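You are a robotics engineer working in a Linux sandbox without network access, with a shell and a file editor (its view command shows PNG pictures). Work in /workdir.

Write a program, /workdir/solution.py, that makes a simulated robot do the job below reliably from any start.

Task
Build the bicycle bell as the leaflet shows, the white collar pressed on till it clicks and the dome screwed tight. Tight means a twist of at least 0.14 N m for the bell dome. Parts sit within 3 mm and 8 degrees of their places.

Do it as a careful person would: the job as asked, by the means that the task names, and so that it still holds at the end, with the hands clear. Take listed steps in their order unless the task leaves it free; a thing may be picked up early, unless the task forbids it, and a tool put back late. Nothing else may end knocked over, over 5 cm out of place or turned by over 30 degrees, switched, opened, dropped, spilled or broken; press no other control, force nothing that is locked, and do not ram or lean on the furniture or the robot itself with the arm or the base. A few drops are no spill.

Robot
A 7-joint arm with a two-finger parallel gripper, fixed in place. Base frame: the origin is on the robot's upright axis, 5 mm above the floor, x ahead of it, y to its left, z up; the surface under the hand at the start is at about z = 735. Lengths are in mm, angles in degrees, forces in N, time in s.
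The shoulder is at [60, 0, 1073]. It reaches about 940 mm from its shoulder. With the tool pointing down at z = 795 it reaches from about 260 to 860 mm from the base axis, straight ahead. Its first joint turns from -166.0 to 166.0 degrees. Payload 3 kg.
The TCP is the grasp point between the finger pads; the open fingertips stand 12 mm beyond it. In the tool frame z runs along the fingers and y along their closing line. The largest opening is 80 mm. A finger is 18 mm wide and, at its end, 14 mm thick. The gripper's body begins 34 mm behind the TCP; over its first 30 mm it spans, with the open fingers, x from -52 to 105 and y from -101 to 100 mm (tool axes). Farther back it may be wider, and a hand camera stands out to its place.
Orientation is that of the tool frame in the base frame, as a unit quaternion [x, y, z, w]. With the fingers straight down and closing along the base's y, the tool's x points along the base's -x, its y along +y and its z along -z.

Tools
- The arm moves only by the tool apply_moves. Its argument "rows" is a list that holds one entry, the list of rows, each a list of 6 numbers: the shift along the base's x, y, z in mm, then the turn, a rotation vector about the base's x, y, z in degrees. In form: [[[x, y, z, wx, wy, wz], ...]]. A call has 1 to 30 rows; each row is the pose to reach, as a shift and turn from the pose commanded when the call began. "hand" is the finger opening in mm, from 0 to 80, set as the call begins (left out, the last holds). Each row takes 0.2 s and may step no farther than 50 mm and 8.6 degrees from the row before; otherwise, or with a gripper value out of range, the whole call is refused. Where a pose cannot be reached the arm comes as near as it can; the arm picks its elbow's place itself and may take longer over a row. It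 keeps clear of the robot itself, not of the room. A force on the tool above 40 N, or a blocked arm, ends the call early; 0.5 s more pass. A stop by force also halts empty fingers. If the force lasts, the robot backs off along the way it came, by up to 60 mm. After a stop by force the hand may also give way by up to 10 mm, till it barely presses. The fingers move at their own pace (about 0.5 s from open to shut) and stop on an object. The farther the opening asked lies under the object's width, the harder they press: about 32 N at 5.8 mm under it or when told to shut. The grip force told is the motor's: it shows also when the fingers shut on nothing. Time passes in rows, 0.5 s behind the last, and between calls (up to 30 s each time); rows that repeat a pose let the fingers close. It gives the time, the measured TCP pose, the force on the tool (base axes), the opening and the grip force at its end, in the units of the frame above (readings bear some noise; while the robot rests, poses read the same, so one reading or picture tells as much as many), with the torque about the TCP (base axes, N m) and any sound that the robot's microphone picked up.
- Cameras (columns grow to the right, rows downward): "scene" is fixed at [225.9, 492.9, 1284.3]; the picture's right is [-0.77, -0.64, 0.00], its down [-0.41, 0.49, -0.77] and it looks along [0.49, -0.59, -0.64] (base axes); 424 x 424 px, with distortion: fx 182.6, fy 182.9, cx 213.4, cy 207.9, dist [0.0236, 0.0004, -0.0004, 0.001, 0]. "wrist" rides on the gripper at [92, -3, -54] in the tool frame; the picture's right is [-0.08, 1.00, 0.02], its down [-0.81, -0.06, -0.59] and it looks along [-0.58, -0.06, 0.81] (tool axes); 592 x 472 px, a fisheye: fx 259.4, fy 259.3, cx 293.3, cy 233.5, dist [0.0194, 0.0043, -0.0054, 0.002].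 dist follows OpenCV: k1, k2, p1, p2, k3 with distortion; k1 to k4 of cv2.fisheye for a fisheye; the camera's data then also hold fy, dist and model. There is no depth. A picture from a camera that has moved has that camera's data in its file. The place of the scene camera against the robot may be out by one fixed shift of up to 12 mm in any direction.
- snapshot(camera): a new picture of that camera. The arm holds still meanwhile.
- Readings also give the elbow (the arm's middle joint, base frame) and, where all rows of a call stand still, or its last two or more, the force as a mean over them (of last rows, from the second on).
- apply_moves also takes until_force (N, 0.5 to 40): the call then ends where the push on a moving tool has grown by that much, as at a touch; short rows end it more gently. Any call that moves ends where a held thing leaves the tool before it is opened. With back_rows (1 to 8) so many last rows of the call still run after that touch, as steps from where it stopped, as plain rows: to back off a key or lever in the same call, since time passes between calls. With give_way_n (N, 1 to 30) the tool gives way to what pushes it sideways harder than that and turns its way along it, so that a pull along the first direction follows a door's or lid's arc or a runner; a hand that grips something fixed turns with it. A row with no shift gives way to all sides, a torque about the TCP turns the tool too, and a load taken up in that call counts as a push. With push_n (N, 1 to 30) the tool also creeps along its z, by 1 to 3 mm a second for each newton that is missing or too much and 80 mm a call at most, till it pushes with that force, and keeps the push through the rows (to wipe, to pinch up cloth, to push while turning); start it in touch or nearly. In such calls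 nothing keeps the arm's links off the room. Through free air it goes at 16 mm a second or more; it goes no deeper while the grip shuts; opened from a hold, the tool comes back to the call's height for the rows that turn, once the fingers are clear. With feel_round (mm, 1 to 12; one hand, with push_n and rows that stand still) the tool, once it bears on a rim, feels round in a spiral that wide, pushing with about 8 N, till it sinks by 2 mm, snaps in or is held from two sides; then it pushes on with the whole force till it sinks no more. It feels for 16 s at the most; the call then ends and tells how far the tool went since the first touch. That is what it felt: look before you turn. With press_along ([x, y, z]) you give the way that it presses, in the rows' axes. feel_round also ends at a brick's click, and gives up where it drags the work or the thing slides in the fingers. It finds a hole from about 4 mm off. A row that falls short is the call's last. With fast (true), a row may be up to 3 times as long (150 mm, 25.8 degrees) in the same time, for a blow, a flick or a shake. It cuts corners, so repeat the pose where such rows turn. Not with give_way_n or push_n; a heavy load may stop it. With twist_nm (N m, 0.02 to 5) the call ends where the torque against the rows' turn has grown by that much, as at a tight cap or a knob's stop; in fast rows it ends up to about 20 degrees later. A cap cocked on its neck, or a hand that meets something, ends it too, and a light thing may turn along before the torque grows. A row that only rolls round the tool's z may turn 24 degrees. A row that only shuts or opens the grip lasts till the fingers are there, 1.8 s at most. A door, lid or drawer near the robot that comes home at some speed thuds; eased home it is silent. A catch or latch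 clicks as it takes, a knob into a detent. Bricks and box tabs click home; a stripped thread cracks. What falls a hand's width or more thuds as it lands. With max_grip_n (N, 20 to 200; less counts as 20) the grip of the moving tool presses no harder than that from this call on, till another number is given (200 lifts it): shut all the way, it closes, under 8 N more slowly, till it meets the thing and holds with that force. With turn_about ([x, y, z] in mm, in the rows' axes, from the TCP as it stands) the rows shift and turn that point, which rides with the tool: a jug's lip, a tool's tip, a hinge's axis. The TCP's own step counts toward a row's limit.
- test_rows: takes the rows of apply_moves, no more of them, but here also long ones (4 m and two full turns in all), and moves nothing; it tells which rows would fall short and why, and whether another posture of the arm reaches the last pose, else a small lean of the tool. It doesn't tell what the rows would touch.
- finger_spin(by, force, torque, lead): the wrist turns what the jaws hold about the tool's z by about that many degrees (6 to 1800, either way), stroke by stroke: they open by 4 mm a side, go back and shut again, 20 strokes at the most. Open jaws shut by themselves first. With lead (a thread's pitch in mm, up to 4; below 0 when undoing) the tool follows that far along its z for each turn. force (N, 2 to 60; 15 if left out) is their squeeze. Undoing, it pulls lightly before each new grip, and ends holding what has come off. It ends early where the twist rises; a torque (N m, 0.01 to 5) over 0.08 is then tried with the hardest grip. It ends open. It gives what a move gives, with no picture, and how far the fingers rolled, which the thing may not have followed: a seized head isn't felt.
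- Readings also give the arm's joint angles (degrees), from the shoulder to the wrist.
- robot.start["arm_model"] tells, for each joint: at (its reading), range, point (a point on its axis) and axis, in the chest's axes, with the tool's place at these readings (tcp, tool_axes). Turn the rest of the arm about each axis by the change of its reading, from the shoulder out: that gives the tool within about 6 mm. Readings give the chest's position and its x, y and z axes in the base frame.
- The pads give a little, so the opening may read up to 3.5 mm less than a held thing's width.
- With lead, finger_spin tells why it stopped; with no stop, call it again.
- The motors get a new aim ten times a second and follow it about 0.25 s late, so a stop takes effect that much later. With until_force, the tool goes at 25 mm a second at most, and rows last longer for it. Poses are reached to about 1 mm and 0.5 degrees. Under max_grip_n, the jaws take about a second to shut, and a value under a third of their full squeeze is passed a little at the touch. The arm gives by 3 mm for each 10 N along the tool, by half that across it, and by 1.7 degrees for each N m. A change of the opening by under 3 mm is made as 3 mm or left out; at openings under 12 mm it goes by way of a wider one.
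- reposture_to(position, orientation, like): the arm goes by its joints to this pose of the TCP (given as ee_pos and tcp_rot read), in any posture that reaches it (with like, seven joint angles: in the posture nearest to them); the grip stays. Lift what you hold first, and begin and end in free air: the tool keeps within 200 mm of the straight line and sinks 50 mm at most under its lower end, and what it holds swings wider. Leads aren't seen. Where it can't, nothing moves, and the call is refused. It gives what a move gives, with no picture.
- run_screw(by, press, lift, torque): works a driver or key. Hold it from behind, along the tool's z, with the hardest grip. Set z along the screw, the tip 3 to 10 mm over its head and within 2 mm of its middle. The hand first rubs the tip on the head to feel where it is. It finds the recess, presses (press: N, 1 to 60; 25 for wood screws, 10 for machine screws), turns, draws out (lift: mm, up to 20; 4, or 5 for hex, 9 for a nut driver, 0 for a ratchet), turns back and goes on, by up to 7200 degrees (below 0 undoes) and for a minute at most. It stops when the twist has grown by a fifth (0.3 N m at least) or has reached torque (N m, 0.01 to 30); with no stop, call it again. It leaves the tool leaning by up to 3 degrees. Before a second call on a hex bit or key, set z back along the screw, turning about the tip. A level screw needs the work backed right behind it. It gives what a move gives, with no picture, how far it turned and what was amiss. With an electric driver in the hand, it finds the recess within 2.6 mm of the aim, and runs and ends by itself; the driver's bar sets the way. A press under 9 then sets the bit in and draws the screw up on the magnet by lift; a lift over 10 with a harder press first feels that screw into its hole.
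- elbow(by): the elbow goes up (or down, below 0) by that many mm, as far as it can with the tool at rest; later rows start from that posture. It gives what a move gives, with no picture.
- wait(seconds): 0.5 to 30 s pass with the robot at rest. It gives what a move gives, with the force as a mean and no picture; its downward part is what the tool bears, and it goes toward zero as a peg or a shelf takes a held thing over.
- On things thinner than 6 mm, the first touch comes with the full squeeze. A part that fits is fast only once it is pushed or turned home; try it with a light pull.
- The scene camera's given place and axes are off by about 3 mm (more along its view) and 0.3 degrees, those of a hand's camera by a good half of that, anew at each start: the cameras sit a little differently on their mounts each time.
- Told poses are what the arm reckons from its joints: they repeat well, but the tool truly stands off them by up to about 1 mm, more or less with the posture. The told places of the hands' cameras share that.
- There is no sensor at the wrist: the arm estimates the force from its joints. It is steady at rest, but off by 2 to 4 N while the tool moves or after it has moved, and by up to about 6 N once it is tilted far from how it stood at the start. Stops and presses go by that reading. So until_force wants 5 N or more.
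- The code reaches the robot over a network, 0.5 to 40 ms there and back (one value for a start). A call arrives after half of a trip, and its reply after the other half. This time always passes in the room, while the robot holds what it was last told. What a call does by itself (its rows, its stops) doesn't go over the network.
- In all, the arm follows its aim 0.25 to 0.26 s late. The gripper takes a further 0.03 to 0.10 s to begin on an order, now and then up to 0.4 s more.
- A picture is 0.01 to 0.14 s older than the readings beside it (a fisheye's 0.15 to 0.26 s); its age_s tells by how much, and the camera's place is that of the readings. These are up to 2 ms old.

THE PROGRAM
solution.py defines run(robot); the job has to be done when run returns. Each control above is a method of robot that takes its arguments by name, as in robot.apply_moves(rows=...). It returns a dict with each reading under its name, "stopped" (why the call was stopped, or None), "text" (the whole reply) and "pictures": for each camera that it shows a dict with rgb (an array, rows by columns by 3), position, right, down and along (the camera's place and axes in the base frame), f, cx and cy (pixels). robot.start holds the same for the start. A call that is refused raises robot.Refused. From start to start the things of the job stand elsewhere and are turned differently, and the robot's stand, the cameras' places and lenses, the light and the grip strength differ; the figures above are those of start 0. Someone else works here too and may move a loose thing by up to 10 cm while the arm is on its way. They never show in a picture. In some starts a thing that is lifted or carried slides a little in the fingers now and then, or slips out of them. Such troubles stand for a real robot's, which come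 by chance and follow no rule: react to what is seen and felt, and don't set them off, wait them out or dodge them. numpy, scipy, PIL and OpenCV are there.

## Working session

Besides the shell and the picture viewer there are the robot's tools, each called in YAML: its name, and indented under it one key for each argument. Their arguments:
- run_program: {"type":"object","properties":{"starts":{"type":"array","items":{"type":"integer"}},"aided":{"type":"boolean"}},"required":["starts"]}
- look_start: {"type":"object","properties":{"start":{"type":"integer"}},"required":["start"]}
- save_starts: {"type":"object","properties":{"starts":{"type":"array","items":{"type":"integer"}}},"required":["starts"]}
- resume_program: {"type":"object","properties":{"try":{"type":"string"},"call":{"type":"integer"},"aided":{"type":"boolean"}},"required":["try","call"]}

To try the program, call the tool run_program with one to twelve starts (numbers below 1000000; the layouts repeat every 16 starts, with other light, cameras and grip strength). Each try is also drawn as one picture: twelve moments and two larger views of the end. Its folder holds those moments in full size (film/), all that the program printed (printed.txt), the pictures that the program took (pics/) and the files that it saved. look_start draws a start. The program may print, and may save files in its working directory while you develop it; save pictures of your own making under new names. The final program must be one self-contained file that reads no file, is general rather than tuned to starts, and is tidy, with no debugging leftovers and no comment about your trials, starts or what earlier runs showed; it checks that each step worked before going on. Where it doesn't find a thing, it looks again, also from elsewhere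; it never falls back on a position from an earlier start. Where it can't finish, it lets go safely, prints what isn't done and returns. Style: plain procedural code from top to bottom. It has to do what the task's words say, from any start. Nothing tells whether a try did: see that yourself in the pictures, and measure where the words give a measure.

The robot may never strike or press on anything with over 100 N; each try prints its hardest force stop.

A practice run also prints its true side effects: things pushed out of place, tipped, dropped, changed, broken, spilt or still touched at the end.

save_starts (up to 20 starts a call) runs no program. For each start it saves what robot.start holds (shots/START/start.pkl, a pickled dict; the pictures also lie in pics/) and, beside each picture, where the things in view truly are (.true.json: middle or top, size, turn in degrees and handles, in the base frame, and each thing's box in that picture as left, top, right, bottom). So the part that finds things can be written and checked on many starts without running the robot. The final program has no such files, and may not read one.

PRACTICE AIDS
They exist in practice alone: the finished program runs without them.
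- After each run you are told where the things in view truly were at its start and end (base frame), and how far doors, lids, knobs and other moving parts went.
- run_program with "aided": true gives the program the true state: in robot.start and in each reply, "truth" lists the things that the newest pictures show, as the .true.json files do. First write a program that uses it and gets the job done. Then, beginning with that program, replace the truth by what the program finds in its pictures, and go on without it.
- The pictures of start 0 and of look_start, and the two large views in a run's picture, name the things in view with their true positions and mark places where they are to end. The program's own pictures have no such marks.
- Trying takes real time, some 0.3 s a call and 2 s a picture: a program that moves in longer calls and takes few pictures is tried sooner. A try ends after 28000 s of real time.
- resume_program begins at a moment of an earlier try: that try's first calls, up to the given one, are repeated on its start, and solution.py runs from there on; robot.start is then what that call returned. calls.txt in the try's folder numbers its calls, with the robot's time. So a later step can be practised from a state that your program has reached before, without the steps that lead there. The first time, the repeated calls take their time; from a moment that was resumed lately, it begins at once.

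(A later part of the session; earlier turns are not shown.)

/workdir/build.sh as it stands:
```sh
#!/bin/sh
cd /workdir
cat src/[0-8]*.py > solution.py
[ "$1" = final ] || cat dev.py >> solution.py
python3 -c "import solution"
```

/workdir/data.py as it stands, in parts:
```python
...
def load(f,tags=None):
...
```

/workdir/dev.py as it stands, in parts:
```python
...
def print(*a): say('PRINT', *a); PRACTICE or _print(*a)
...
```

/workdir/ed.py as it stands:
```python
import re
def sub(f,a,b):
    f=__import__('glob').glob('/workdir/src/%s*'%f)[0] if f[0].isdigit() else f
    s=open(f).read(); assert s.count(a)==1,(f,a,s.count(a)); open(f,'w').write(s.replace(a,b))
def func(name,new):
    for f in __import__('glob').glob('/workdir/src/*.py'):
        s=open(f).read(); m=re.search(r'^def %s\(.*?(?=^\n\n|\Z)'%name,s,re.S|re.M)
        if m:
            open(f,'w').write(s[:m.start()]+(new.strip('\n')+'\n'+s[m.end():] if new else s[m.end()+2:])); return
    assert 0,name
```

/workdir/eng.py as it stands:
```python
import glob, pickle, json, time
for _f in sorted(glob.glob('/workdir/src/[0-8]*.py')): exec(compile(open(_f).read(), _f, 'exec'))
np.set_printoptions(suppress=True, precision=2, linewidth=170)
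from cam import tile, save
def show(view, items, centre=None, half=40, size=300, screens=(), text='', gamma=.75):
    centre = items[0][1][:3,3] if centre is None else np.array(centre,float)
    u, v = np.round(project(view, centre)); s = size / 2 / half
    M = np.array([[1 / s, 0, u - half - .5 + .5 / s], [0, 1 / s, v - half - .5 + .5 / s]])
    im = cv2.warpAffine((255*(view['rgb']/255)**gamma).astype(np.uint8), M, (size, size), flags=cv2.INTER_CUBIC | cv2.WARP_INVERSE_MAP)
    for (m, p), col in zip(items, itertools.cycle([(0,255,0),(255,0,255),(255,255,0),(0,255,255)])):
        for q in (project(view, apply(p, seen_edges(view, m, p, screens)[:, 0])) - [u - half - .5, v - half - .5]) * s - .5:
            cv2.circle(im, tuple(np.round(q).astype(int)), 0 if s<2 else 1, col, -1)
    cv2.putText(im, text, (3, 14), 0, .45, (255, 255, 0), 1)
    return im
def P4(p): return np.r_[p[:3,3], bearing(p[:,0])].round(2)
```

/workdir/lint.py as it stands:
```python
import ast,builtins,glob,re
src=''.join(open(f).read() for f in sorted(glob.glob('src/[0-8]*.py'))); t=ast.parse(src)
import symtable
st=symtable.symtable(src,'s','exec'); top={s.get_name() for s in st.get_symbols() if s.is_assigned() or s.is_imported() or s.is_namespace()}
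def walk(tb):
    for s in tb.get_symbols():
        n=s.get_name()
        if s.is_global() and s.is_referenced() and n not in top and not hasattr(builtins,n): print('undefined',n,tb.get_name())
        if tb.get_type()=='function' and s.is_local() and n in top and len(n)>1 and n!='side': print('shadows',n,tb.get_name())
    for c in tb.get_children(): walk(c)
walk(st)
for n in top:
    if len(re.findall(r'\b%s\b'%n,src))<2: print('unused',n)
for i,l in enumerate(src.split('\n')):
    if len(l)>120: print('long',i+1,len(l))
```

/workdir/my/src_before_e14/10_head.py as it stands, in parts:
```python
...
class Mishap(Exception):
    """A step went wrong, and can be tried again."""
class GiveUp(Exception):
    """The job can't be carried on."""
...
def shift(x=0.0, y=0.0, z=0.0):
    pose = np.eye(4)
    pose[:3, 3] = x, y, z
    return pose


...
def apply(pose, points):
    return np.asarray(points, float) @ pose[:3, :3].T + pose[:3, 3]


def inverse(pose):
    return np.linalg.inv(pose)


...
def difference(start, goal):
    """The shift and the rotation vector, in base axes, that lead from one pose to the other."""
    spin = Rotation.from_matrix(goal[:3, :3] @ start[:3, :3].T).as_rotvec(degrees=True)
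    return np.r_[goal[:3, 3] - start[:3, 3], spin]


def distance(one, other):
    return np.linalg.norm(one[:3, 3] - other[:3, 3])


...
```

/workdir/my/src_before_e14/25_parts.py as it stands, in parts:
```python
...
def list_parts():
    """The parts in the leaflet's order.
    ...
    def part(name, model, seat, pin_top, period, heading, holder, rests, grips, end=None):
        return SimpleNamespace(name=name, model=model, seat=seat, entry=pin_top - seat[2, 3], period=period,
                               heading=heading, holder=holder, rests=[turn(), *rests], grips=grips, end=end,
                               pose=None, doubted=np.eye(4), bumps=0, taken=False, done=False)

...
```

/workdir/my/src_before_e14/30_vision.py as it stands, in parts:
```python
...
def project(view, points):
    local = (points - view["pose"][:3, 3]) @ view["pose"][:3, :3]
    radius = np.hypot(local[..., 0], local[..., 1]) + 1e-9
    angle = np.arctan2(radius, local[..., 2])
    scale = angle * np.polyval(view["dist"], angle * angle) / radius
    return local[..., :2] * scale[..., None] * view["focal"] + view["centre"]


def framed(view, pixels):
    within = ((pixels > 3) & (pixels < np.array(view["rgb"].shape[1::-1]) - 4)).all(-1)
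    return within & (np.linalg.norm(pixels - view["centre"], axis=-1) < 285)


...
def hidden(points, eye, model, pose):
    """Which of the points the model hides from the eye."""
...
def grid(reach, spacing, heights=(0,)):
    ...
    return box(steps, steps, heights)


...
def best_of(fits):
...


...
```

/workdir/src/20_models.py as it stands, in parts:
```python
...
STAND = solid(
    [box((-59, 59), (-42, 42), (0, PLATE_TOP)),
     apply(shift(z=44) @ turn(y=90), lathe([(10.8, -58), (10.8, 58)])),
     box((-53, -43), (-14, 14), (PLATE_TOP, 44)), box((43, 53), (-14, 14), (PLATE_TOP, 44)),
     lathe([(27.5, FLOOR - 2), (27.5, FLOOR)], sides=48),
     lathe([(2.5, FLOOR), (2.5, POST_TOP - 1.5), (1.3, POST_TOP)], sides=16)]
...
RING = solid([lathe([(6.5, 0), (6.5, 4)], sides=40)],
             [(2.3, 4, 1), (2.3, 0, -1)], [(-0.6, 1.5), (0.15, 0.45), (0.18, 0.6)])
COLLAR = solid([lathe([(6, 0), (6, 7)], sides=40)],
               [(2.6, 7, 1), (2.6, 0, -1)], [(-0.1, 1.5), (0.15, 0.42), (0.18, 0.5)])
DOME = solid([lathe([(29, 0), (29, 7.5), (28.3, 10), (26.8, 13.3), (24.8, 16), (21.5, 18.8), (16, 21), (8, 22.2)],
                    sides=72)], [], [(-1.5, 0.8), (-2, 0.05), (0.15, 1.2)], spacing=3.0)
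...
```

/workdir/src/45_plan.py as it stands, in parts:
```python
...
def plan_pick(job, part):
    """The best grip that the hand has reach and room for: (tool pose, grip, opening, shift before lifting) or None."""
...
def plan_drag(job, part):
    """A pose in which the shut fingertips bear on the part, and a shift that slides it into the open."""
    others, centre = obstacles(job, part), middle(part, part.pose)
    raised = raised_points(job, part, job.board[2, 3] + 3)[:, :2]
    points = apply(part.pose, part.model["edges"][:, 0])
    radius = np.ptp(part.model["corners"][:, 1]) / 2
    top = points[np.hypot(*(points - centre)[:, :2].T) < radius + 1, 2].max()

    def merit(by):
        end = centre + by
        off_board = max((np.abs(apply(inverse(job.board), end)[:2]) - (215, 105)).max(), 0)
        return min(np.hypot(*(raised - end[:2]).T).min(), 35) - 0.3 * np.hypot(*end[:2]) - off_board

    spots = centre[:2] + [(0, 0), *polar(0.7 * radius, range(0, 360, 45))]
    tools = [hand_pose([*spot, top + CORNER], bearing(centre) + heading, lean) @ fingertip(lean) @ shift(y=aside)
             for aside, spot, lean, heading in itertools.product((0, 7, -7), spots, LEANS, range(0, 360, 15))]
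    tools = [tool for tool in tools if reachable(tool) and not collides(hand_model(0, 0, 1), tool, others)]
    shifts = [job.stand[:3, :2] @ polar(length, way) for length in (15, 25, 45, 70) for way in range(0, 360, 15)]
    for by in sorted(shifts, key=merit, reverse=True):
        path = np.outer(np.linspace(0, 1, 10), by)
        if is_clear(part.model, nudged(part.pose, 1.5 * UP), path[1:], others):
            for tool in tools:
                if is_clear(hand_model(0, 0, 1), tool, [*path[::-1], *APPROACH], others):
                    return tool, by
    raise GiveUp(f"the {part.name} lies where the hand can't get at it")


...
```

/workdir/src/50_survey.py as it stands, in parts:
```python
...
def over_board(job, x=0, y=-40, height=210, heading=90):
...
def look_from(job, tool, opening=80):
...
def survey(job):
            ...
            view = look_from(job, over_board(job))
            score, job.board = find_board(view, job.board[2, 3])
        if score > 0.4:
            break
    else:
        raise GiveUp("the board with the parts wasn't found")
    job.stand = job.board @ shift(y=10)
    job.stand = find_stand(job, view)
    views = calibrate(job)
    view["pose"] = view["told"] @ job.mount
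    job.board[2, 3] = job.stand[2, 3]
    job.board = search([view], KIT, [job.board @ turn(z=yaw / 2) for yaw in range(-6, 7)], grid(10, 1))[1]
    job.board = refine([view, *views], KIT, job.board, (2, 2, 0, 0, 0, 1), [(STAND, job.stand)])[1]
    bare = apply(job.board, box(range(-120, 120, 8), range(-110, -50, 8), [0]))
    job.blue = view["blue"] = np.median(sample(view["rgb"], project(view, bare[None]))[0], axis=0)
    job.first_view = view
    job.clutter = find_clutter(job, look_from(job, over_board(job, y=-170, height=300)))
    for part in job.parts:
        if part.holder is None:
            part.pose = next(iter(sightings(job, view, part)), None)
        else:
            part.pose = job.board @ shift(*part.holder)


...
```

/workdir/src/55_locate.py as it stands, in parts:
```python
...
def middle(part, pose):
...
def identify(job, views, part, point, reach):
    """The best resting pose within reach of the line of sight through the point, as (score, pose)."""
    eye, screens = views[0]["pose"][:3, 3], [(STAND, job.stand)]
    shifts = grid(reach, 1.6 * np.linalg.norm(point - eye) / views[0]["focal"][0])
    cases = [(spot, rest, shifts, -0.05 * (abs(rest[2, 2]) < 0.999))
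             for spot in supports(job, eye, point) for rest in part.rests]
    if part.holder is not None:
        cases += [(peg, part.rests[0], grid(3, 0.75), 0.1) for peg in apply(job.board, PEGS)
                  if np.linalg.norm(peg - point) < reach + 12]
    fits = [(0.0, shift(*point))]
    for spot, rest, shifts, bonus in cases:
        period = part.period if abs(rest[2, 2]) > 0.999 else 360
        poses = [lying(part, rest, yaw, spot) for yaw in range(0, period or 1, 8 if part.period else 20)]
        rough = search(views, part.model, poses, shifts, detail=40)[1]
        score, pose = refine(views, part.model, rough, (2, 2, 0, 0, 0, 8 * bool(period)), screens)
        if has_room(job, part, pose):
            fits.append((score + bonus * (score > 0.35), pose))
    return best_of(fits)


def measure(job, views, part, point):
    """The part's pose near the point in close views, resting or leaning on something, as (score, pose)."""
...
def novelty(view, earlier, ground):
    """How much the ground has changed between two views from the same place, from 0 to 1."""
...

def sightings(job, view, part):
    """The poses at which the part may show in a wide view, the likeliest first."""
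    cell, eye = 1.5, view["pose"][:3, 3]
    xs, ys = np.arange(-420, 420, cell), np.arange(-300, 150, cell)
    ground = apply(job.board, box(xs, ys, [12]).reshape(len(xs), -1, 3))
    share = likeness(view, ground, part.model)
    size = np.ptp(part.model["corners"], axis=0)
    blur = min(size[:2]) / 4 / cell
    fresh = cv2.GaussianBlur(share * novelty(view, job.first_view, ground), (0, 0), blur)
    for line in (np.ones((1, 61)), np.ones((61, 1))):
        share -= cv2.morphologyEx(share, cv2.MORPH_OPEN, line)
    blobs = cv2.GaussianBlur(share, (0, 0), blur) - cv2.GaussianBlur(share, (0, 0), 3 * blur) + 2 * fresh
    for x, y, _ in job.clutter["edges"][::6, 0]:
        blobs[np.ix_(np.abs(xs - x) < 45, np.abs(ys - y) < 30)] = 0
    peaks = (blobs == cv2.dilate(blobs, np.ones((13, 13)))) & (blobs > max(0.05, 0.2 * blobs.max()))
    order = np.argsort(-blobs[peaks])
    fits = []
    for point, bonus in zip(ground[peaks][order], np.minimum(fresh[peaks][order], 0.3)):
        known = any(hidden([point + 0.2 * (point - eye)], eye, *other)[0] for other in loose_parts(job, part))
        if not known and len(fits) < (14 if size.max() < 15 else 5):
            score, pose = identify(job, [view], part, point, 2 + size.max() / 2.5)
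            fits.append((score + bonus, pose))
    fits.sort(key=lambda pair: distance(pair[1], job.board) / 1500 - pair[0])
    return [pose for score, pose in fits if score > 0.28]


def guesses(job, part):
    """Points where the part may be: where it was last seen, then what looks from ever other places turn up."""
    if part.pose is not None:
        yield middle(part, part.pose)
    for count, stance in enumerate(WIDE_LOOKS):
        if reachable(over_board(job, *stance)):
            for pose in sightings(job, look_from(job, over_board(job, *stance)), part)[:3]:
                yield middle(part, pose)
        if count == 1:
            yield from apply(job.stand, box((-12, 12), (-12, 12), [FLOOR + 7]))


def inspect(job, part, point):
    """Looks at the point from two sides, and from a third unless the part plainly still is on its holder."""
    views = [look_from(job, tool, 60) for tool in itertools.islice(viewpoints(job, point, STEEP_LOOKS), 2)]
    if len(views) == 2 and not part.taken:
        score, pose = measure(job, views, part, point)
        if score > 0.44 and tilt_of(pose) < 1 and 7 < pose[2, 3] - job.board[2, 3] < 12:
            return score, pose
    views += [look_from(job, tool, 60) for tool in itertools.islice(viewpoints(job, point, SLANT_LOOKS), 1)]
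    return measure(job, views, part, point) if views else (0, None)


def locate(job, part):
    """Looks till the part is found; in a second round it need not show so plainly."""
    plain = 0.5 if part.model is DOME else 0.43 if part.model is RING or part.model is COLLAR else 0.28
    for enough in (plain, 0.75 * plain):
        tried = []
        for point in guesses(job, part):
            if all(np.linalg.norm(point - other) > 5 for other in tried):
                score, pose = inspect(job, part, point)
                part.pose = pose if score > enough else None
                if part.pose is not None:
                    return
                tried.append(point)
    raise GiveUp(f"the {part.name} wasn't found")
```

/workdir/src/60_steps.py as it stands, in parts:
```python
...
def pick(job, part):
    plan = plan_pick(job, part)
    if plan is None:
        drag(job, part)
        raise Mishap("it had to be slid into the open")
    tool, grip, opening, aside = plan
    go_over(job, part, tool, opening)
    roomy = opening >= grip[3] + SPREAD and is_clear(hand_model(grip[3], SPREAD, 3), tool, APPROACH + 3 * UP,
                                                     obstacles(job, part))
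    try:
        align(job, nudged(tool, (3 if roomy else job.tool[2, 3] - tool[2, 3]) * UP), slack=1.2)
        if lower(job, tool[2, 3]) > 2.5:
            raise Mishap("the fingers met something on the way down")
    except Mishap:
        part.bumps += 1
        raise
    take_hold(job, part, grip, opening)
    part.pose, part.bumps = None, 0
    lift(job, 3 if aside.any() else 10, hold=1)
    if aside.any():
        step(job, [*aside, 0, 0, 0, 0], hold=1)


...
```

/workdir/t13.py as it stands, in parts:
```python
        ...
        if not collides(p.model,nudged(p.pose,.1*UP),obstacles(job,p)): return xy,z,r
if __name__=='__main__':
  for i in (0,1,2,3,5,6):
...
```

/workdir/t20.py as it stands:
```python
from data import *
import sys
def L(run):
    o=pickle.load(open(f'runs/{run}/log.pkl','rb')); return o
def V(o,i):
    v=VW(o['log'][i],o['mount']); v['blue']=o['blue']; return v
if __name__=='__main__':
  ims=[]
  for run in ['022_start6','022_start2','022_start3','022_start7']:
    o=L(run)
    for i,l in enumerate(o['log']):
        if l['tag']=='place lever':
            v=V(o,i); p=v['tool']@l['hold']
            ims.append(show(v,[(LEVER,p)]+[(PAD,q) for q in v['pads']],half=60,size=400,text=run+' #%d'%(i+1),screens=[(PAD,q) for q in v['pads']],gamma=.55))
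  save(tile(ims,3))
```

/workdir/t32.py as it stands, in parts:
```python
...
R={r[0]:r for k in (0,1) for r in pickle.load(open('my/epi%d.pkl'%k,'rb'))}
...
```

```bash
cd /workdir && cat epi.py data.py | head -90; OMP_NUM_THREADS=1 python3 t42.py 2>&1 | head -70
```

```text
from t20 import *
import re
def episodes(pattern, lo=0, hi=2, names=None):
    for d in sorted(glob.glob('runs/'+pattern)):
        try: o=L(d[5:]); lines=open(d+'/log.txt').read().split('\n')
        except Exception: continue
        last=0
        for s in lines:
            m=re.search(r'inspect (.*?) (-?\d\.\d\d) \[(.*?)\] #(\d+)',s)
            if not m: continue
            name,sc,end=m[1],float(m[2]),int(m[4]); xyz=eval(m[3])[:3]
            idx=[i for i in range(max(last,end-3),end) if o['log'][i]['tag']=='inspect '+name]; last=end
            if not idx or not lo<sc<hi or 'poses' not in o['log'][idx[0]] or (names and name not in names): continue
            l=o['log'][idx[-1]]
            job=SimpleNamespace(parts=list_parts(),mount=o['mount'],board=o['board'],stand=l['stand'],clutter=o['clutter'],blue=o['blue'],hold=None)
            for p,q,dn in zip(job.parts,l['poses'],l['done']): p.pose=q; p.done=dn
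            part=[p for p in job.parts if p.name==name][0]
            key='ring' if 'ring' in name else name
            T=[t for i in idx for t in o['log'][i]['truth'] or [] if key in t['name']]
            yield '%s#%d'%(d[5:],end),job,part,[V(o,i) for i in idx],apply(o['board'],xyz),sc,T
def terr(part,pose,T):
    c=apply(pose,part.model['corners']); c=(c.min(0)+c.max(0))/2
    if not T: return 99,-1
    t=min(T,key=lambda t:np.linalg.norm(c-t['centre'])); return np.linalg.norm(c-t['centre']),t['tilt']
from eng import *
def VW(l,mount):
    v=make_view(l['pictures']['wrist']); v['pose']=v['told']@mount
    v['tool']=np.eye(4); v['tool'][:3,:3]=Rotation.from_quat(l['tcp_rot']).as_matrix(); v['tool'][:3,3]=l['ee_pos']; v['width']=l['grip_width']
    v['pads']=[v['tool']@turn(z=s)@shift(y=v['width']/2) for s in (0,180)]; v['truth']=l.get('truth'); v['tag']=l['tag']
    return v
def load(f,tags=None):
    o=pickle.load(open(f,'rb')); V={}
    for l in o['log']:
        if tags is None or l['tag'] in tags: V.setdefault(l['tag'],[]).append(VW(l,o['mount']))
    ov=VW([l for l in o['log'] if l['tag']=='survey'][-1],o['mount'])
    o['blue']=np.median(sample(ov['rgb'],project(ov,apply(o['stand']@shift(y=-10),box(range(-120,120,8),range(-110,-50,8),[0])))[None])[0],0)
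    for vs in V.values():
        for v in vs: v['blue']=o['blue']
    o['V']=V; o['board']=o['stand']@shift(y=-10); o['T']={t['name']:t for l in o['log'] for t in (l['truth'] or [])}; o['n']=int(f.split('start')[1].split('/')[0]); return o
FILES=sorted(glob.glob('runs/01[67]_start*/log.pkl'),key=lambda f:int(f.split('start')[1].split('/')[0]))
def top(v,board,h=0,xs=(-260,260),ys=(-150,150),res=1.):
    X,Y=np.meshgrid(np.arange(*xs,res),np.arange(ys[1],ys[0],-res))
    return np.clip(sample(v['rgb'],project(v,apply(board,np.dstack([X,Y,0*X+h]))),cv2.INTER_CUBIC),0,255).astype(np.uint8)
42
  [-3. 32. 12.] 0.21 [-10. -13.  69.] 90.0
  [15. 36. 12.] 0.22 [19.  3. 69.] 90.0
  [-105.   51.   12.] 0.65 [-105.   51.    9.] 0.0
  [-168.   51.   12.] 0.48 [-165.   48.    9.] 0.0
  [-150.  -57.   12.] 0.29 [-141.  -65.    8.] 0.0
  [21. 68. 12.] 0.24 [13. 24. 69.] 90.0
  [-33.  26.  12.] 0.26 [-21.  -3.  69.] 90.0
  [ 96. -51.  12.] 0.48 [109. -55.  10.] 0.0
  [161. -56.  12.] 0.50 [161. -56.  10.] 0.0
  [-18. 120.  12.] 0.09 [-20. 120.   7.] 90.0
  [-208.  124.   12.] 0.10 [-219.  121.    7.] 90.0
  [-13. -93.  12.] 0.52 [-15. -92.   0.] 0.0
  [222. -34.  12.] 0.55 [242. -33.  -5.] 90.0
  [222.  36.  12.] 0.52 [238.  53.  -5.] 90.0
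52
  [164. -56.  12.] 0.22 [162. -55.  10.] 0.0
  [107. -56.  12.] 0.31 [111. -58.   7.] 90.0
  [ 274. -160.   12.] 0.10 [ 309. -169.   -5.] 90.0
  [-18. -87.  12.] 0.59 [-15. -92.   0.] 0.0
  [-190.  149.   12.] 0.00 [-190.  149.   12.] 0.0
  [ 245. -145.   12.] 0.11 [ 266. -156.  -12.] 0.0
  [-103.   50.   12.] 0.83 [-103.   49.    9.] 0.0
  [ 192. -117.   12.] 0.35 [ 218. -139.   -5.] 90.0
  [59. 22. 12.] 0.44 [17. 21. 69.] 90.0
  [-39.   9.  12.] 0.00 [-39.   9.  12.] 0.0
  [95. -3. 12.] 0.02 [92. -9.  7.] 90.0
  [-37.  -4.  12.] 0.00 [-37.  -4.  12.] 0.0
  [15. 20. 12.] 0.10 [-13.  30.  69.] 90.0
  [218. -52.  12.] 0.60 [236. -50.   7.] 90.0
```

View /workdir/my/a.png

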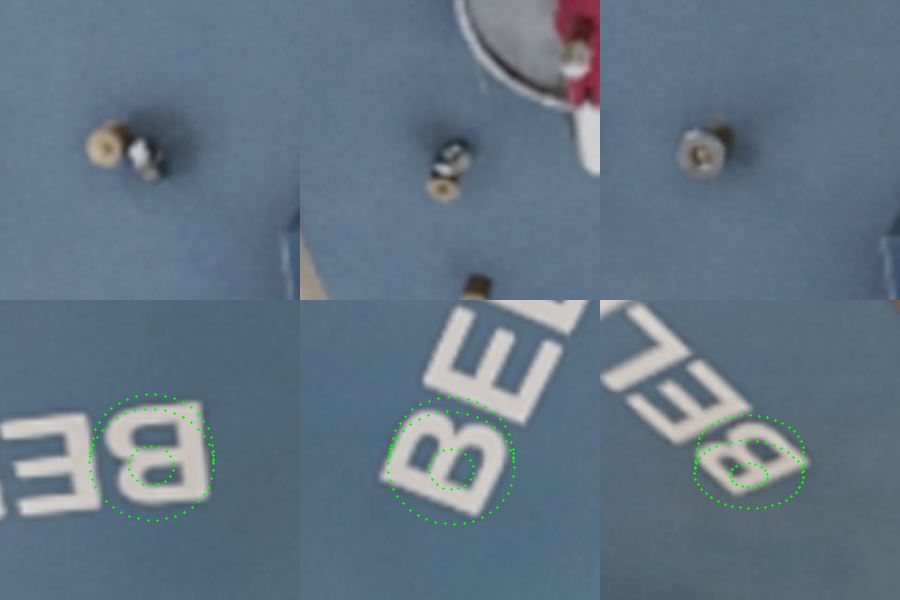

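```bash
cd /workdir && cat eng.py | head; ls runs | tr '\n' ' ' | cut -c1-1500; cat > t43.py <<'EOF'
# rank of the true part among the sightings of logged wide looks
from epi import *
import eng
def cases(pats):
  for pat in pats:
    for d in sorted(glob.glob('runs/'+pat)):
        try: o=L(d[5:])
        except Exception: continue
        tags=[l['tag'] for l in o['log']]
        if 'calibrate' not in tags or 'clutter' not in o: continue
        first=V(o,tags.index('calibrate')-1); over=first; seen=set()
        for i,l in enumerate(o['log']):
            if not l['tag'].startswith('locate') or 'poses' not in l: continue
            name=l['tag'][7:]; v=V(o,i)
            same=np.linalg.norm(difference(v['pose'],first['pose']))<10
            if same: over=v
            job=SimpleNamespace(parts=list_parts(),mount=o['mount'],board=o['board'],stand=l['stand'],clutter=o['clutter'],blue=o['blue'],hold=None,first_view=first,overview=over)
            for p,q,dn in zip(job.parts,l['poses'],l['done']): p.pose=q; p.done=dn
            part=[p for p in job.parts if p.name==name][0]
            part.taken=('place '+name) in tags[:i] or ('go_over '+name) in tags[:i]
            key='ring' if 'ring' in name else name
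            T=[np.array(t['centre']) for t in l['truth'] or [] if key in t['name']]
            T=[t for t in T if not any(q is not part and q.model is part.model and q.pose is not None and np.linalg.norm(middle(q,q.pose)-t)<6 for q in job.parts)]
            if not T: continue
            k=(name,tuple((T[0]/4).round()),tuple((v['pose'][:3,3]/15).round()))
            if k in seen: continue
            seen.add(k)
            yield '%s#%d'%(d[5:],i),job,part,v,T,same
if __name__=='__main__':
    k=int(sys.argv[1]); R=[]
    for n,(tag,job,part,v,T,same) in enumerate(cases(['02[3-9]_*','03*'])):
        if n%2!=k: continue
        S=sightings(job,v,part)
        d=[min(np.linalg.norm(middle(part,p)-t) for t in T) for p in S]
        lim=9 if part.model in (RING,COLLAR) else 16 if False else 16
        rank=next((i for i,x in enumerate(d) if x<(9 if 'ring' in part.name or 'collar' in part.name else 18)),-1)
        R.append((tag,part.name,same,rank,len(S),apply(inverse(job.board),T[0]).round().tolist()))
    pickle.dump(R,open('my/%s%d.pkl'%(sys.argv[2],k),'wb'))
EOF
sed -i '/lim=9 if/d' t43.py
export OMP_NUM_THREADS=1; time (python3 t43.py 0 rankA & python3 t43.py 1 rankA; wait)
```

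```text
import glob, pickle, json, time
for _f in sorted(glob.glob('/workdir/src/[0-8]*.py')): exec(compile(open(_f).read(), _f, 'exec'))
np.set_printoptions(suppress=True, precision=2, linewidth=170)
from cam import tile, save
def show(view, items, centre=None, half=40, size=300, screens=(), text='', gamma=.75):
    centre = items[0][1][:3,3] if centre is None else np.array(centre,float)
    u, v = np.round(project(view, centre)); s = size / 2 / half
    M = np.array([[1 / s, 0, u - half - .5 + .5 / s], [0, 1 / s, v - half - .5 + .5 / s]])
    im = cv2.warpAffine((255*(view['rgb']/255)**gamma).astype(np.uint8), M, (size, size), flags=cv2.INTER_CUBIC | cv2.WARP_INVERSE_MAP)
    for (m, p), col in zip(items, itertools.cycle([(0,255,0),(255,0,255),(255,255,0),(0,255,255)])):
002_start11 003_start11 004_start11 005_start11 006_start11 007_start11 008_start11 009_start11 010_start11 011_start11 012_start11 013_start11 014_start27 014_start43 015_start43 016_start12 016_start7 017_start0 017_start1 017_start10 017_start13 017_start14 017_start2 017_start3 017_start4 017_start5 017_start6 017_start8 017_start9 018_start2 018_start7 019_start0 019_start15 019_start2 019_start7 020_start1 020_start10 020_start12 020_start13 020_start3 020_start4 020_start5 020_start6 020_start8 020_start9 021_start0 022_start2 022_start3 022_start6 022_start7 023_start1 023_start3 023_start4 023_start6 024_start1 024_start3 024_start5 024_start6 025_start10 025_start12 025_start8 025_start9 026_start12 026_start13 026_start14 026_start9 027_start0 027_start10 027_start12 027_start9 028_start0 028_start10 028_start9 029_start18 029_start19 029_start23 029_start28 029_start30 029_start59 030_start21 030_start24 031_start17 031_start20 032_start17 032_start22 032_start26 033_start32 033_start33 033_start34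 033_start35 033_start36 033_start37 033_start38 033_start39 033_start40 033_start41 033_start42 033_start44 
real	2m22.656s
user	4m37.221s
sys	0m3.868s
```

```bash
cd /workdir && cp -r src my/src_before_e17 && cat > e17.py <<'EOF'
from ed import *
sub('55','''    if part.holder is not None:
        cases +=''','''    if part.holder is not None and (len(views) > 1 or not part.taken):
        cases +=''')
sub('55','''def sightings(job, view, part):''','''def newness(job, part, pose):
    """From 0 where the place looks as it did at the outset to 1 where it has changed; 0.5 if it can't be told."""
    centre, size = middle(part, pose), np.ptp(part.model["corners"][:, 1])
    view = job.overview
    if hidden([centre], view["pose"][:3, 3], STAND, job.stand)[0] or not framed(view, project(view, centre)):
        return 0.5
    patch = (centre + grid(1.5 * size, size / 10)).reshape(31, 31, 3)
    return min(3 * novelty(view, job.first_view, patch)[11:20, 11:20].mean(), 1)


def sightings(job, view, part):''')
sub('55','''    for point, bonus in zip(ground[peaks][order], np.minimum(fresh[peaks][order], 0.3)):
''','''    for point in ground[peaks][np.argsort(-blobs[peaks])]:
''')
sub('55','''    order = np.argsort(-blobs[peaks])
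''','')
sub('55','fits.append((score + bonus, pose))','fits.append((score + 0.4 * newness(job, part, pose), pose))')
sub('55','''            for pose in sightings(job, look_from(job, over_board(job, *stance)), part)[:3]:
''','''            view = look_from(job, over_board(job, *stance))
            job.overview = job.overview if stance else view
            for pose in sightings(job, view, part)[:3]:
''')
sub('50','job.first_view = view','job.first_view = job.overview = view')
EOF
python3 e17.py; cat > t44.py <<'EOF'
import pickle,sys,collections
D=[{r[0]:r for k in (0,1) for r in pickle.load(open('my/%s%d.pkl'%(n,k),'rb'))} for n in sys.argv[1:]]
for d in D:
    for same in (True,False): print(same,sorted(collections.Counter(r[3] for r in d.values() if r[2]==same).items()))
for t in sorted(D[0]):
    rs=[d[t][3] for d in D]
    if any(rs) and (D[0][t][2] or len(set(rs))>1): print(t,*D[0][t][1:3],rs,D[0][t][5])
EOF
export OMP_NUM_THREADS=1; (python3 t43.py 0 rankB & python3 t43.py 1 rankB; wait); python3 t44.py rankA rankB
```

```text
True [(-1, 5), (0, 69), (1, 5), (2, 1)]
False [(-1, 11), (0, 44), (1, 2), (5, 1)]
True [(-1, 10), (0, 67), (1, 2), (6, 1)]
False [(-1, 17), (0, 37), (1, 4)]
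025_start10#51 collar False [0, -1] [99.0, 50.0, 13.0]
026_start12#12 lever True [0, 1] [-151.0, -46.0, 13.0]
026_start12#52 left ring True [0, -1] [163.0, -54.0, 11.0]
026_start12#68 right ring True [1, 6] [107.0, -55.0, 11.0]
026_start14#231 dome True [-1, -1] [7.0, -10.0, 75.0]
026_start9#212 collar False [0, 1] [100.0, -8.0, 3.0]
026_start9#90 left ring True [1, 0] [12.0, -44.0, 2.0]
027_start0#161 left ring False [0, 1] [151.0, 37.0, 1.0]
027_start0#187 right ring True [0, -1] [105.0, -57.0, 11.0]
027_start0#199 collar True [1, -1] [98.0, 48.0, 13.0]
027_start0#99 striker arm True [2, 0] [-170.0, 48.0, 16.0]
027_start12#52 left ring True [0, -1] [163.0, -55.0, 11.0]
028_start0#159 striker arm True [-1, -1] [-25.0, 16.0, 69.0]
028_start0#185 striker arm False [-1, 1] [-29.0, 15.0, 70.0]
028_start0#197 striker arm False [1, 0] [-29.0, 15.0, 70.0]
028_start0#211 striker arm True [-1, -1] [-29.0, 15.0, 70.0]
028_start9#117 collar True [1, -1] [100.0, 51.0, 13.0]
028_start9#85 left ring True [1, -1] [163.0, -56.0, 12.0]
029_start59#18 gear True [0, 1] [-105.0, 50.0, 12.0]
030_start24#56 dome True [-1, -1] [192.0, -15.0, 27.0]
033_start36#42 right ring True [-1, 0] [95.0, -52.0, 6.0]
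033_start37#102 collar False [5, -1] [104.0, 55.0, 14.0]
033_start37#55 collar False [0, -1] [104.0, 55.0, 14.0]
033_start37#62 collar False [0, -1] [104.0, 55.0, 14.0]
033_start37#84 collar False [0, -1] [104.0, 55.0, 14.0]
033_start37#91 collar False [0, -1] [104.0, 55.0, 14.0]
033_start37#95 collar False [0, -1] [104.0, 55.0, 14.0]
```

```bash
cd /workdir && cat > e18.py <<'EOF'
from ed import *
sub('55','''        if count == 1:
''','''        if count == 0 and part.holder is not None:
            yield middle(part, job.board @ shift(*part.holder))
        if count == 1:
''')
func('locate','''
def locate(job, part):
    """Looks till the part shows plainly and returns its pose; failing that, the likeliest of the faint finds.

    A find is passed over once several picks at it have come to nothing.
    """
    plain = 0.5 if part.model is DOME else 0.43 if part.model is RING or part.model is COLLAR else 0.28
    for _ in range(2):
        tried, faint = [], []
        for point in guesses(job, part):
            if any(np.linalg.norm(point - other) < 5 for other in tried):
                continue
            tried.append(point)
            score, pose = inspect(job, part, point)
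            part.pose = None
            misses = sum(distance(pose, miss) < 5 for miss in part.misses)
            if score > plain and misses < 4:
                return pose
            if score > 0.72 * plain and misses < 2:
                faint.append((score + 0.1 * newness(job, part, pose), pose))
        if faint:
            return best_of(faint)[1]
    raise GiveUp(f"the {part.name} wasn't found where the hand can get at it")
''')
sub('55','return measure(job, views, part, point) if views else (0, None)','return measure(job, views, part, point) if views else (0, shift(*point))')
sub('60','''        locate(job, part)
''','''        part.pose = locate(job, part)
''')
sub('60','''    plan = plan_pick(job, part)
''','''    part.misses.append(part.pose)
    plan = plan_pick(job, part)
''')
sub('60','part.pose, part.bumps = None, 0','part.pose, part.bumps, part.misses = None, 0, []')
sub('25','bumps=0, taken','bumps=0, misses=[], taken')
sub('45','raise GiveUp(f"the {part.name} lies where the hand can\'t get at it")','raise Mishap("it lies where the hand can\'t get at it")')
EOF
python3 e18.py; python3 lint.py; python3 tq.py runs/033_start{32,33,34,35,38,39,40,41,42,44}; grep -h "tight at" runs/033_*/log.txt
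```

```text
unused run
runs/033_start32 turned 1448.0000000000002 free -0.02 sd 0.061 last [(-16, 0.13), (-15, 0.06), (-9, 0.18), (-8, 0.07), (-2, 0.29), (-1, 0.43), (0, 0.3)] fz -0.6 3.6 lat 3.7
runs/033_start33 turned 1440.8000000000004 free -0.01 sd 0.106 last [(-7, 0.19), (-6, 0.27), (-4, 0.27), (-3, 0.18), (-2, 0.2), (-1, 0.42), (0, 0.3)] fz -0.9 4.9 lat 5.4
runs/033_start34 turned 1444.4000000000008 free 0.09 sd 0.108 last [(-7, 0.19), (-6, 0.21), (-4, 0.19), (-3, 0.34), (-2, 0.4), (-1, 0.47), (0, 0.48)] fz -0.1 6.3 lat 5.2
runs/033_start35 turned 1442.0000000000007 free 0.07 sd 0.081 last [(-7, 0.35), (-6, 0.32), (-4, 0.31), (-3, 0.34), (-2, 0.35), (-1, 0.6), (0, 0.47)] fz -1.1 3.7 lat 5.0
runs/033_start38 turned 1433.6000000000004 free 0.04 sd 0.085 last [(-7, 0.19), (-6, 0.28), (-4, 0.3), (-3, 0.24), (-2, 0.34), (-1, 0.41), (0, 0.34)] fz -0.8 4.6 lat 5.8
runs/033_start39 turned 1456.4000000000005 free -0.08 sd 0.110 last [(-7, 0.16), (-6, 0.17), (-4, 0.28), (-3, 0.05), (-2, 0.08), (-1, 0.17), (0, 0.43)] fz 1.2 5.2 lat 5.6
runs/033_start40 turned 1438.4 free 0.01 sd 0.082 last [(-26, -0.02), (-20, 0.09), (-14, 0.09), (-8, 0.05), (-2, 0.31), (-1, 0.4), (0, 0.31)] fz 1.0 5.3 lat 5.7
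runs/033_start41 turned 1427.6000000000001 free -0.01 sd 0.085 last [(-21, -0.08), (-15, -0.12), (-9, 0.05), (-3, 0.29), (-2, 0.26), (-1, 0.38), (0, 0.28)] fz -0.4 5.1 lat 4.2
runs/033_start42 turned 1442.0000000000002 free 0.01 sd 0.069 last [(-12, 0.11), (-6, 0.2), (-4, 0.2), (-3, 0.18), (-2, 0.28), (-1, 0.44), (0, 0.39)] fz 1.0 6.2 lat 3.9
runs/033_start44 turned 1442.0000000000005 free 0.03 sd 0.081 last [(-7, 0.23), (-6, 0.27), (-4, 0.31), (-3, 0.26), (-2, 0.28), (-1, 0.52), (0, 0.47)] fz 2.3 6.6 lat 5.4
 979.0 PRINT dome: tight at 0.32 N m
1037.0 PRINT dome: tight at 0.37 N m
1023.0 PRINT dome: tight at 0.55 N m
 981.4 PRINT dome: tight at 0.43 N m
1014.4 PRINT dome: tight at 0.28 N m
1055.8 PRINT dome: tight at 0.30 N m
 964.1 PRINT dome: tight at 0.25 N m
1018.4 PRINT dome: tight at 0.21 N m
 976.3 PRINT dome: tight at 0.23 N m
1034.1 PRINT dome: tight at 0.41 N m
```

View /workdir/my/a.png

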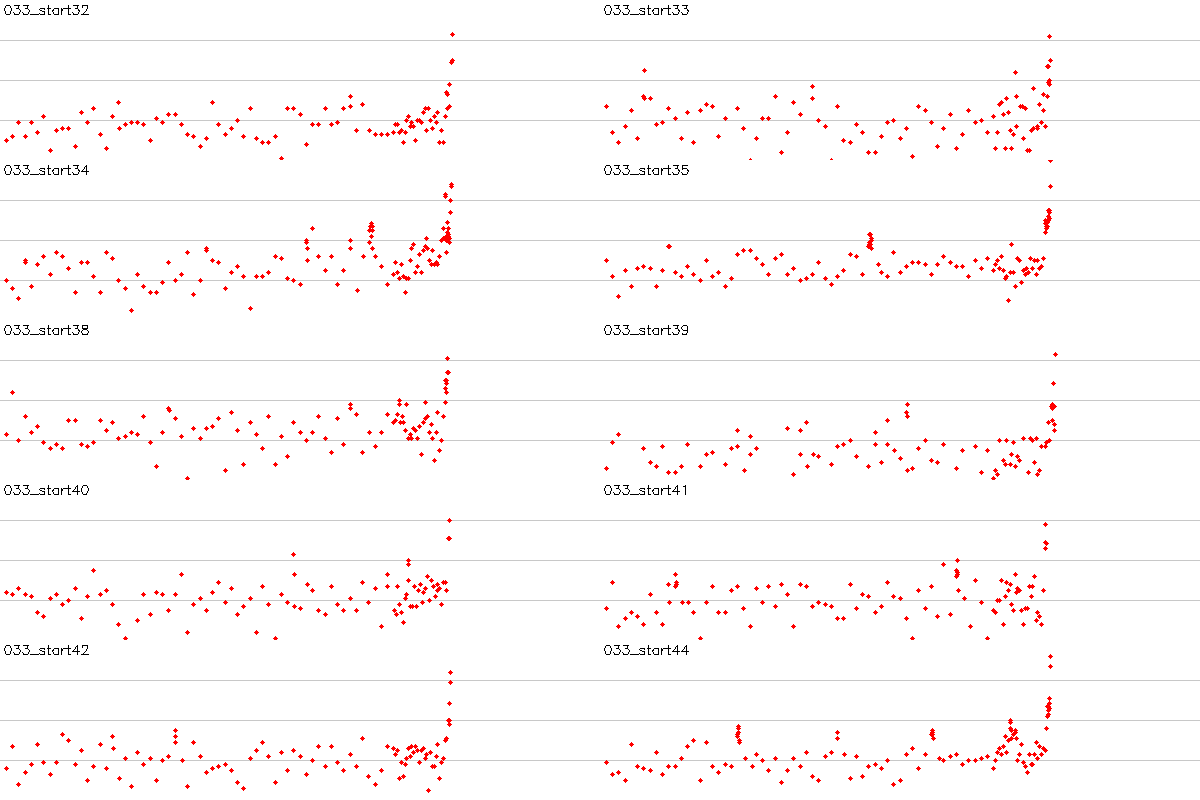

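```bash
cd /workdir
./build.sh && echo built
```

```text
built
```

run_program:
  starts: [36,37,45,46,47,48,49,50,51,52,53,54]
  aided: true

```text
start 36: the program ran to its end; ended at 1024 s after 720 calls; force stops 0; side effects: none; picture: runs/034_start36/film.png
truly, at the start (base frame, mm): thumb lever middle [640.0, 322.0, 764.0], turned 19.0 degrees; gear wheel middle [746.0, 255.0, 762.0], turned -102.0 degrees; striker arm middle [749.0, 318.0, 767.0], turned 129.0 degrees; striker ring middle [632.0, 48.0, 762.0], turned 115.0 degrees; striker ring middle [630.0, -8.0, 762.0], turned -91.0 degrees; bell dome middle [739.0, -23.0, 761.0], turned 51.0 degrees; folded blue t-shirt middle [600.0, -311.0, 790.0], turned -92.0 degrees; folded blue t-shirt middle [601.0, -310.0, 769.0], turned -91.0 degrees; folded blue t-shirt middle [605.0, -318.0, 748.0], turned -94.0 degrees
truly, at the end (base frame, mm): thumb lever middle [691.0, 169.0, 818.0], turned -91.0 degrees; bell dome middle [702.0, 151.0, 828.0], turned 54.0 degrees; bell stand middle [702.0, 151.0, 793.0], turned -93.0 degrees; bell kit board middle [692.0, 153.0, 762.0], turned -93.0 degrees; bell leaflet middle [933.0, 190.0, 871.0], turned -93.0 degrees
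dome: tight at 0.46 N m
The bell is built.

start 37: the program ran to its end; ended at 615 s after 390 calls; force stops 0; side effects: none; picture: runs/034_start37/film.png
truly, at the start (base frame, mm): thumb lever middle [425.0, 595.0, 758.0], turned -90.0 degrees; gear wheel middle [538.0, 627.0, 756.0], turned -31.0 degrees; striker arm middle [493.0, 672.0, 761.0], turned 163.0 degrees; bell dome middle [697.0, 421.0, 756.0], turned -159.0 degrees
truly, at the end (base frame, mm): thumb lever middle [562.0, 529.0, 812.0], turned -45.0 degrees; gear wheel middle [593.0, 535.0, 809.0], turned -45.0 degrees; striker arm middle [583.0, 524.0, 814.0], turned 136.0 degrees; striker ring middle [595.0, 513.0, 818.0], turned 142.0 degrees; striker ring middle [571.0, 536.0, 818.0], turned -35.0 degrees; retaining collar middle [583.0, 524.0, 820.0], turned 50.0 degrees; bell dome middle [742.0, 421.0, 756.0], turned -158.0 degrees; bell stand middle [583.0, 524.0, 788.0], turned -45.0 degrees; bell kit board middle [576.0, 517.0, 756.0], turned -45.0 degrees; bell leaflet middle [743.0, 682.0, 865.0], turned -45.0 degrees

    part.pose = locate(job, part)
                ~~~~~~^^^^^^^^^^^
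  File "solution.py", line 1490, in g
    try: r = f(*a, **k)
             ~^^^^^^^^^
  File "solution.py", line 1137, in locate
    for point in guesses(job, part):
                 ~~~~~~~^^^^^^^^^^^
  File "solution.py", line 1110, in guesses
    for pose in sightings(job, view, part)[:3]:
                ~~~~~~~~~^^^^^^^^^^^^^^^^^
  File "solution.py", line 1490, in g
    try: r = f(*a, **k)
             ~^^^^^^^^^
  File "solution.py", line 1097, in sightings
    fits.append((score + 0.4 * newness(job, part, pose), pose))
                               ~~~~~~~^^^^^^^^^^^^^^^^^
  File "solution.py", line 1074, in newness
    return min(3 * novelty(view, job.first_view, patch)[11:20, 11:20].mean(), 1)
                   ~~~~~~~~~~~~~~~~~~~~~~~~~~~~~~~~~~~~^^^^^^^^^^^^^^
TypeError: 'float' object is not subscriptable

start 45: the program ran to its end; ended at 967 s after 683 calls; force stops 0; side effects: none; picture: runs/034_start45/film.png
truly, at the start (base frame, mm): thumb lever middle [651.0, 317.0, 773.0], turned -77.0 degrees; gear wheel middle [745.0, 265.0, 771.0], turned -108.0 degrees; striker arm middle [747.0, 328.0, 776.0], turned -57.0 degrees; bell dome middle [758.0, 4.0, 770.0], turned 96.0 degrees; folded blue t-shirt middle [606.0, -303.0, 799.0], turned -92.0 degrees; folded blue t-shirt middle [608.0, -303.0, 778.0], turned -91.0 degrees; folded blue t-shirt middle [611.0, -310.0, 757.0], turned -93.0 degrees
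truly, at the end (base frame, mm): thumb lever middle [692.0, 179.0, 827.0], turned -91.0 degrees; bell dome middle [702.0, 161.0, 837.0], turned 109.0 degrees; bell stand middle [702.0, 161.0, 803.0], turned -92.0 degrees; bell kit board middle [692.0, 162.0, 771.0], turned -92.0 degrees; bell leaflet middle [930.0, 145.0, 880.0], turned -91.0 degrees
dome: tight at 0.36 N m
The bell is built.

start 46: the program ran to its end; ended at 1255 s after 809 calls; force stops 0; side effects: none; picture: runs/034_start46/film.png
truly, at the start (base frame, mm): thumb lever middle [584.0, 485.0, 769.0], turned 79.0 degrees; gear wheel middle [702.0, 451.0, 767.0], turned -89.0 degrees; striker arm middle [694.0, 513.0, 772.0], turned -6.0 degrees; bell dome middle [751.0, 195.0, 767.0], turned -81.0 degrees
truly, at the end (base frame, mm): thumb lever middle [662.0, 358.0, 823.0], turned -83.0 degrees; bell dome middle [675.0, 342.0, 834.0], turned -69.0 degrees; bell stand middle [675.0, 342.0, 799.0], turned -83.0 degrees; bell kit board middle [665.0, 341.0, 767.0], turned -83.0 degrees; bell leaflet middle [898.0, 370.0, 876.0], turned -83.0 degrees
lever: it left the fingers
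gear: it left the fingers
striker arm: it left the fingers
dome: tight at 0.27 N m
The bell is built.

start 47: the program ran to its end; ended at 1243 s after 802 calls; force stops 0; side effects: none; picture: runs/034_start47/film.png
truly, at the start (base frame, mm): thumb lever middle [619.0, 403.0, 773.0], turned -34.0 degrees; gear wheel middle [722.0, 376.0, 771.0], turned -98.0 degrees; striker arm middle [716.0, 439.0, 776.0], turned -94.0 degrees; bell dome middle [750.0, 103.0, 770.0], turned 146.0 degrees
truly, at the end (base frame, mm): thumb lever middle [680.0, 285.0, 827.0], turned -85.0 degrees; bell dome middle [693.0, 268.0, 837.0], turned 147.0 degrees; bell stand middle [693.0, 268.0, 803.0], turned -84.0 degrees; bell kit board middle [683.0, 267.0, 771.0], turned -84.0 degrees; bell leaflet middle [916.0, 297.0, 880.0], turned -84.0 degrees
lever: it left the fingers
lever: it has to be put down and taken another way
dome: tight at 0.26 N m
The bell is built.

start 48: the program ran to its end; ended at 1284 s after 872 calls; force stops 0; side effects: none; picture: runs/034_start48/film.png
truly, at the start (base frame, mm): thumb lever middle [710.0, 251.0, 758.0], turned -147.0 degrees; gear wheel middle [799.0, 175.0, 756.0], turned 67.0 degrees; striker arm middle [812.0, 236.0, 761.0], turned -24.0 degrees; bell dome middle [766.0, -138.0, 755.0], turned -72.0 degrees
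truly, at the end (base frame, mm): thumb lever middle [730.0, 100.0, 812.0], turned -102.0 degrees; bell dome middle [738.0, 80.0, 822.0], turned -59.0 degrees; bell stand middle [738.0, 80.0, 787.0], turned -102.0 degrees; bell kit board middle [728.0, 82.0, 755.0], turned -102.0 degrees; bell leaflet middle [957.0, 34.0, 864.0], turned -102.0 degrees
lever: it has to be put down and taken another way
lever: it has to be put down and taken another way
lever: it has to be put down and taken another way
dome: tight at 0.38 N m
The bell is built.

start 49: the program ran to its end; ended at 1015 s after 693 calls; force stops 0; side effects: none; picture: runs/034_start49/film.png
truly, at the start (base frame, mm): thumb lever middle [575.0, 387.0, 766.0], turned 171.0 degrees; gear wheel middle [692.0, 403.0, 764.0], turned -40.0 degrees; striker arm middle [650.0, 450.0, 769.0], turned 146.0 degrees; bell dome middle [840.0, 155.0, 763.0], turned 160.0 degrees; bell stand middle [731.0, 297.0, 796.0], turned -49.0 degrees; bell kit board middle [723.0, 291.0, 764.0], turned -49.0 degrees
truly, at the end (base frame, mm): thumb lever middle [711.0, 303.0, 820.0], turned -47.0 degrees; bell dome middle [731.0, 298.0, 830.0], turned 145.0 degrees; bell stand middle [731.0, 298.0, 796.0], turned -49.0 degrees; bell kit board middle [724.0, 291.0, 764.0], turned -49.0 degrees; bell leaflet middle [896.0, 456.0, 873.0], turned -48.0 degrees
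dome: tight at 0.30 N m
The bell is built.

start 50: the program ran to its end; ended at 993 s after 694 calls; force stops 0; side effects: none; picture: runs/034_start50/film.png
truly, at the start (base frame, mm): thumb lever middle [597.0, 533.0, 767.0], turned 2.0 degrees; gear wheel middle [709.0, 478.0, 765.0], turned 81.0 degrees; striker arm middle [701.0, 540.0, 770.0], turned 116.0 degrees; bell dome middle [696.0, 191.0, 764.0], turned 152.0 degrees; bell stand middle [684.0, 368.0, 796.0], turned -82.0 degrees; bell kit board middle [674.0, 367.0, 764.0], turned -82.0 degrees
truly, at the end (base frame, mm): thumb lever middle [671.0, 384.0, 821.0], turned -83.0 degrees; bell dome middle [684.0, 368.0, 831.0], turned -136.0 degrees; bell stand middle [684.0, 368.0, 796.0], turned -82.0 degrees; bell kit board middle [674.0, 367.0, 764.0], turned -82.0 degrees; bell leaflet middle [907.0, 399.0, 873.0], turned -82.0 degrees
dome: tight at 0.46 N m
The bell is built.

start 51: the program ran to its end; ended at 1055 s after 748 calls; force stops 0; side effects: none; picture: runs/034_start51/film.png
truly, at the start (base frame, mm): thumb lever middle [564.0, 549.0, 769.0], turned -128.0 degrees; gear wheel middle [673.0, 505.0, 767.0], turned -85.0 degrees; striker arm middle [665.0, 567.0, 772.0], turned 156.0 degrees; bell dome middle [654.0, 207.0, 766.0], turned 152.0 degrees; bell stand middle [645.0, 396.0, 798.0], turned -83.0 degrees; bell kit board middle [635.0, 395.0, 767.0], turned -83.0 degrees
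truly, at the end (base frame, mm): thumb lever middle [632.0, 412.0, 823.0], turned -82.0 degrees; bell dome middle [646.0, 396.0, 833.0], turned 93.0 degrees; bell stand middle [646.0, 396.0, 798.0], turned -83.0 degrees; bell kit board middle [636.0, 395.0, 767.0], turned -83.0 degrees; bell leaflet middle [873.0, 423.0, 876.0], turned -82.0 degrees
dome: tight at 0.32 N m
The bell is built.

start 52: the program ran to its end; ended at 989 s after 684 calls; force stops 0; side effects: none; picture: runs/034_start52/film.png
truly, at the start (base frame, mm): thumb lever middle [640.0, 322.0, 770.0], turned 19.0 degrees; gear wheel middle [746.0, 255.0, 768.0], turned -102.0 degrees; striker arm middle [749.0, 318.0, 773.0], turned 129.0 degrees; bell dome middle [739.0, -24.0, 767.0], turned 51.0 degrees
truly, at the end (base frame, mm): thumb lever middle [692.0, 170.0, 824.0], turned -93.0 degrees; bell dome middle [702.0, 152.0, 834.0], turned 49.0 degrees; bell stand middle [702.0, 152.0, 800.0], turned -93.0 degrees; bell kit board middle [692.0, 152.0, 768.0], turned -93.0 degrees; bell leaflet middle [933.0, 190.0, 877.0], turned -93.0 degrees
dome: tight at 0.38 N m
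The bell is built.

start 53: the program ran to its end; ended at 968 s after 680 calls; force stops 0; side effects: none; picture: runs/034_start53/film.png
truly, at the start (base frame, mm): thumb lever middle [425.0, 595.0, 761.0], turned -90.0 degrees; gear wheel middle [538.0, 627.0, 759.0], turned -31.0 degrees; striker arm middle [493.0, 672.0, 764.0], turned 163.0 degrees; bell dome middle [697.0, 421.0, 758.0], turned -159.0 degrees; bell stand middle [583.0, 524.0, 791.0], turned -45.0 degrees; bell kit board middle [576.0, 517.0, 759.0], turned -45.0 degrees
truly, at the end (base frame, mm): thumb lever middle [563.0, 529.0, 815.0], turned -48.0 degrees; bell dome middle [584.0, 524.0, 825.0], turned -119.0 degrees; bell stand middle [584.0, 524.0, 791.0], turned -46.0 degrees; bell kit board middle [576.0, 517.0, 759.0], turned -45.0 degrees; bell leaflet middle [743.0, 682.0, 868.0], turned -45.0 degrees
dome: tight at 0.30 N m
The bell is built.

start 54: the program ran to its end; ended at 1000 s after 686 calls; force stops 0; side effects: none; picture: runs/034_start54/film.png
truly, at the start (base frame, mm): thumb lever middle [574.0, 458.0, 763.0], turned 116.0 degrees; gear wheel middle [704.0, 436.0, 761.0], turned 103.0 degrees; striker arm middle [692.0, 497.0, 766.0], turned -178.0 degrees; bell dome middle [805.0, 139.0, 760.0], turned -148.0 degrees
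truly, at the end (base frame, mm): thumb lever middle [672.0, 341.0, 817.0], turned -80.0 degrees; bell dome middle [686.0, 325.0, 827.0], turned -132.0 degrees; bell stand middle [686.0, 325.0, 792.0], turned -79.0 degrees; bell kit board middle [677.0, 323.0, 760.0], turned -78.0 degrees; bell leaflet middle [901.0, 413.0, 869.0], turned -79.0 degrees
dome: tight at 0.41 N m
The bell is built.
```

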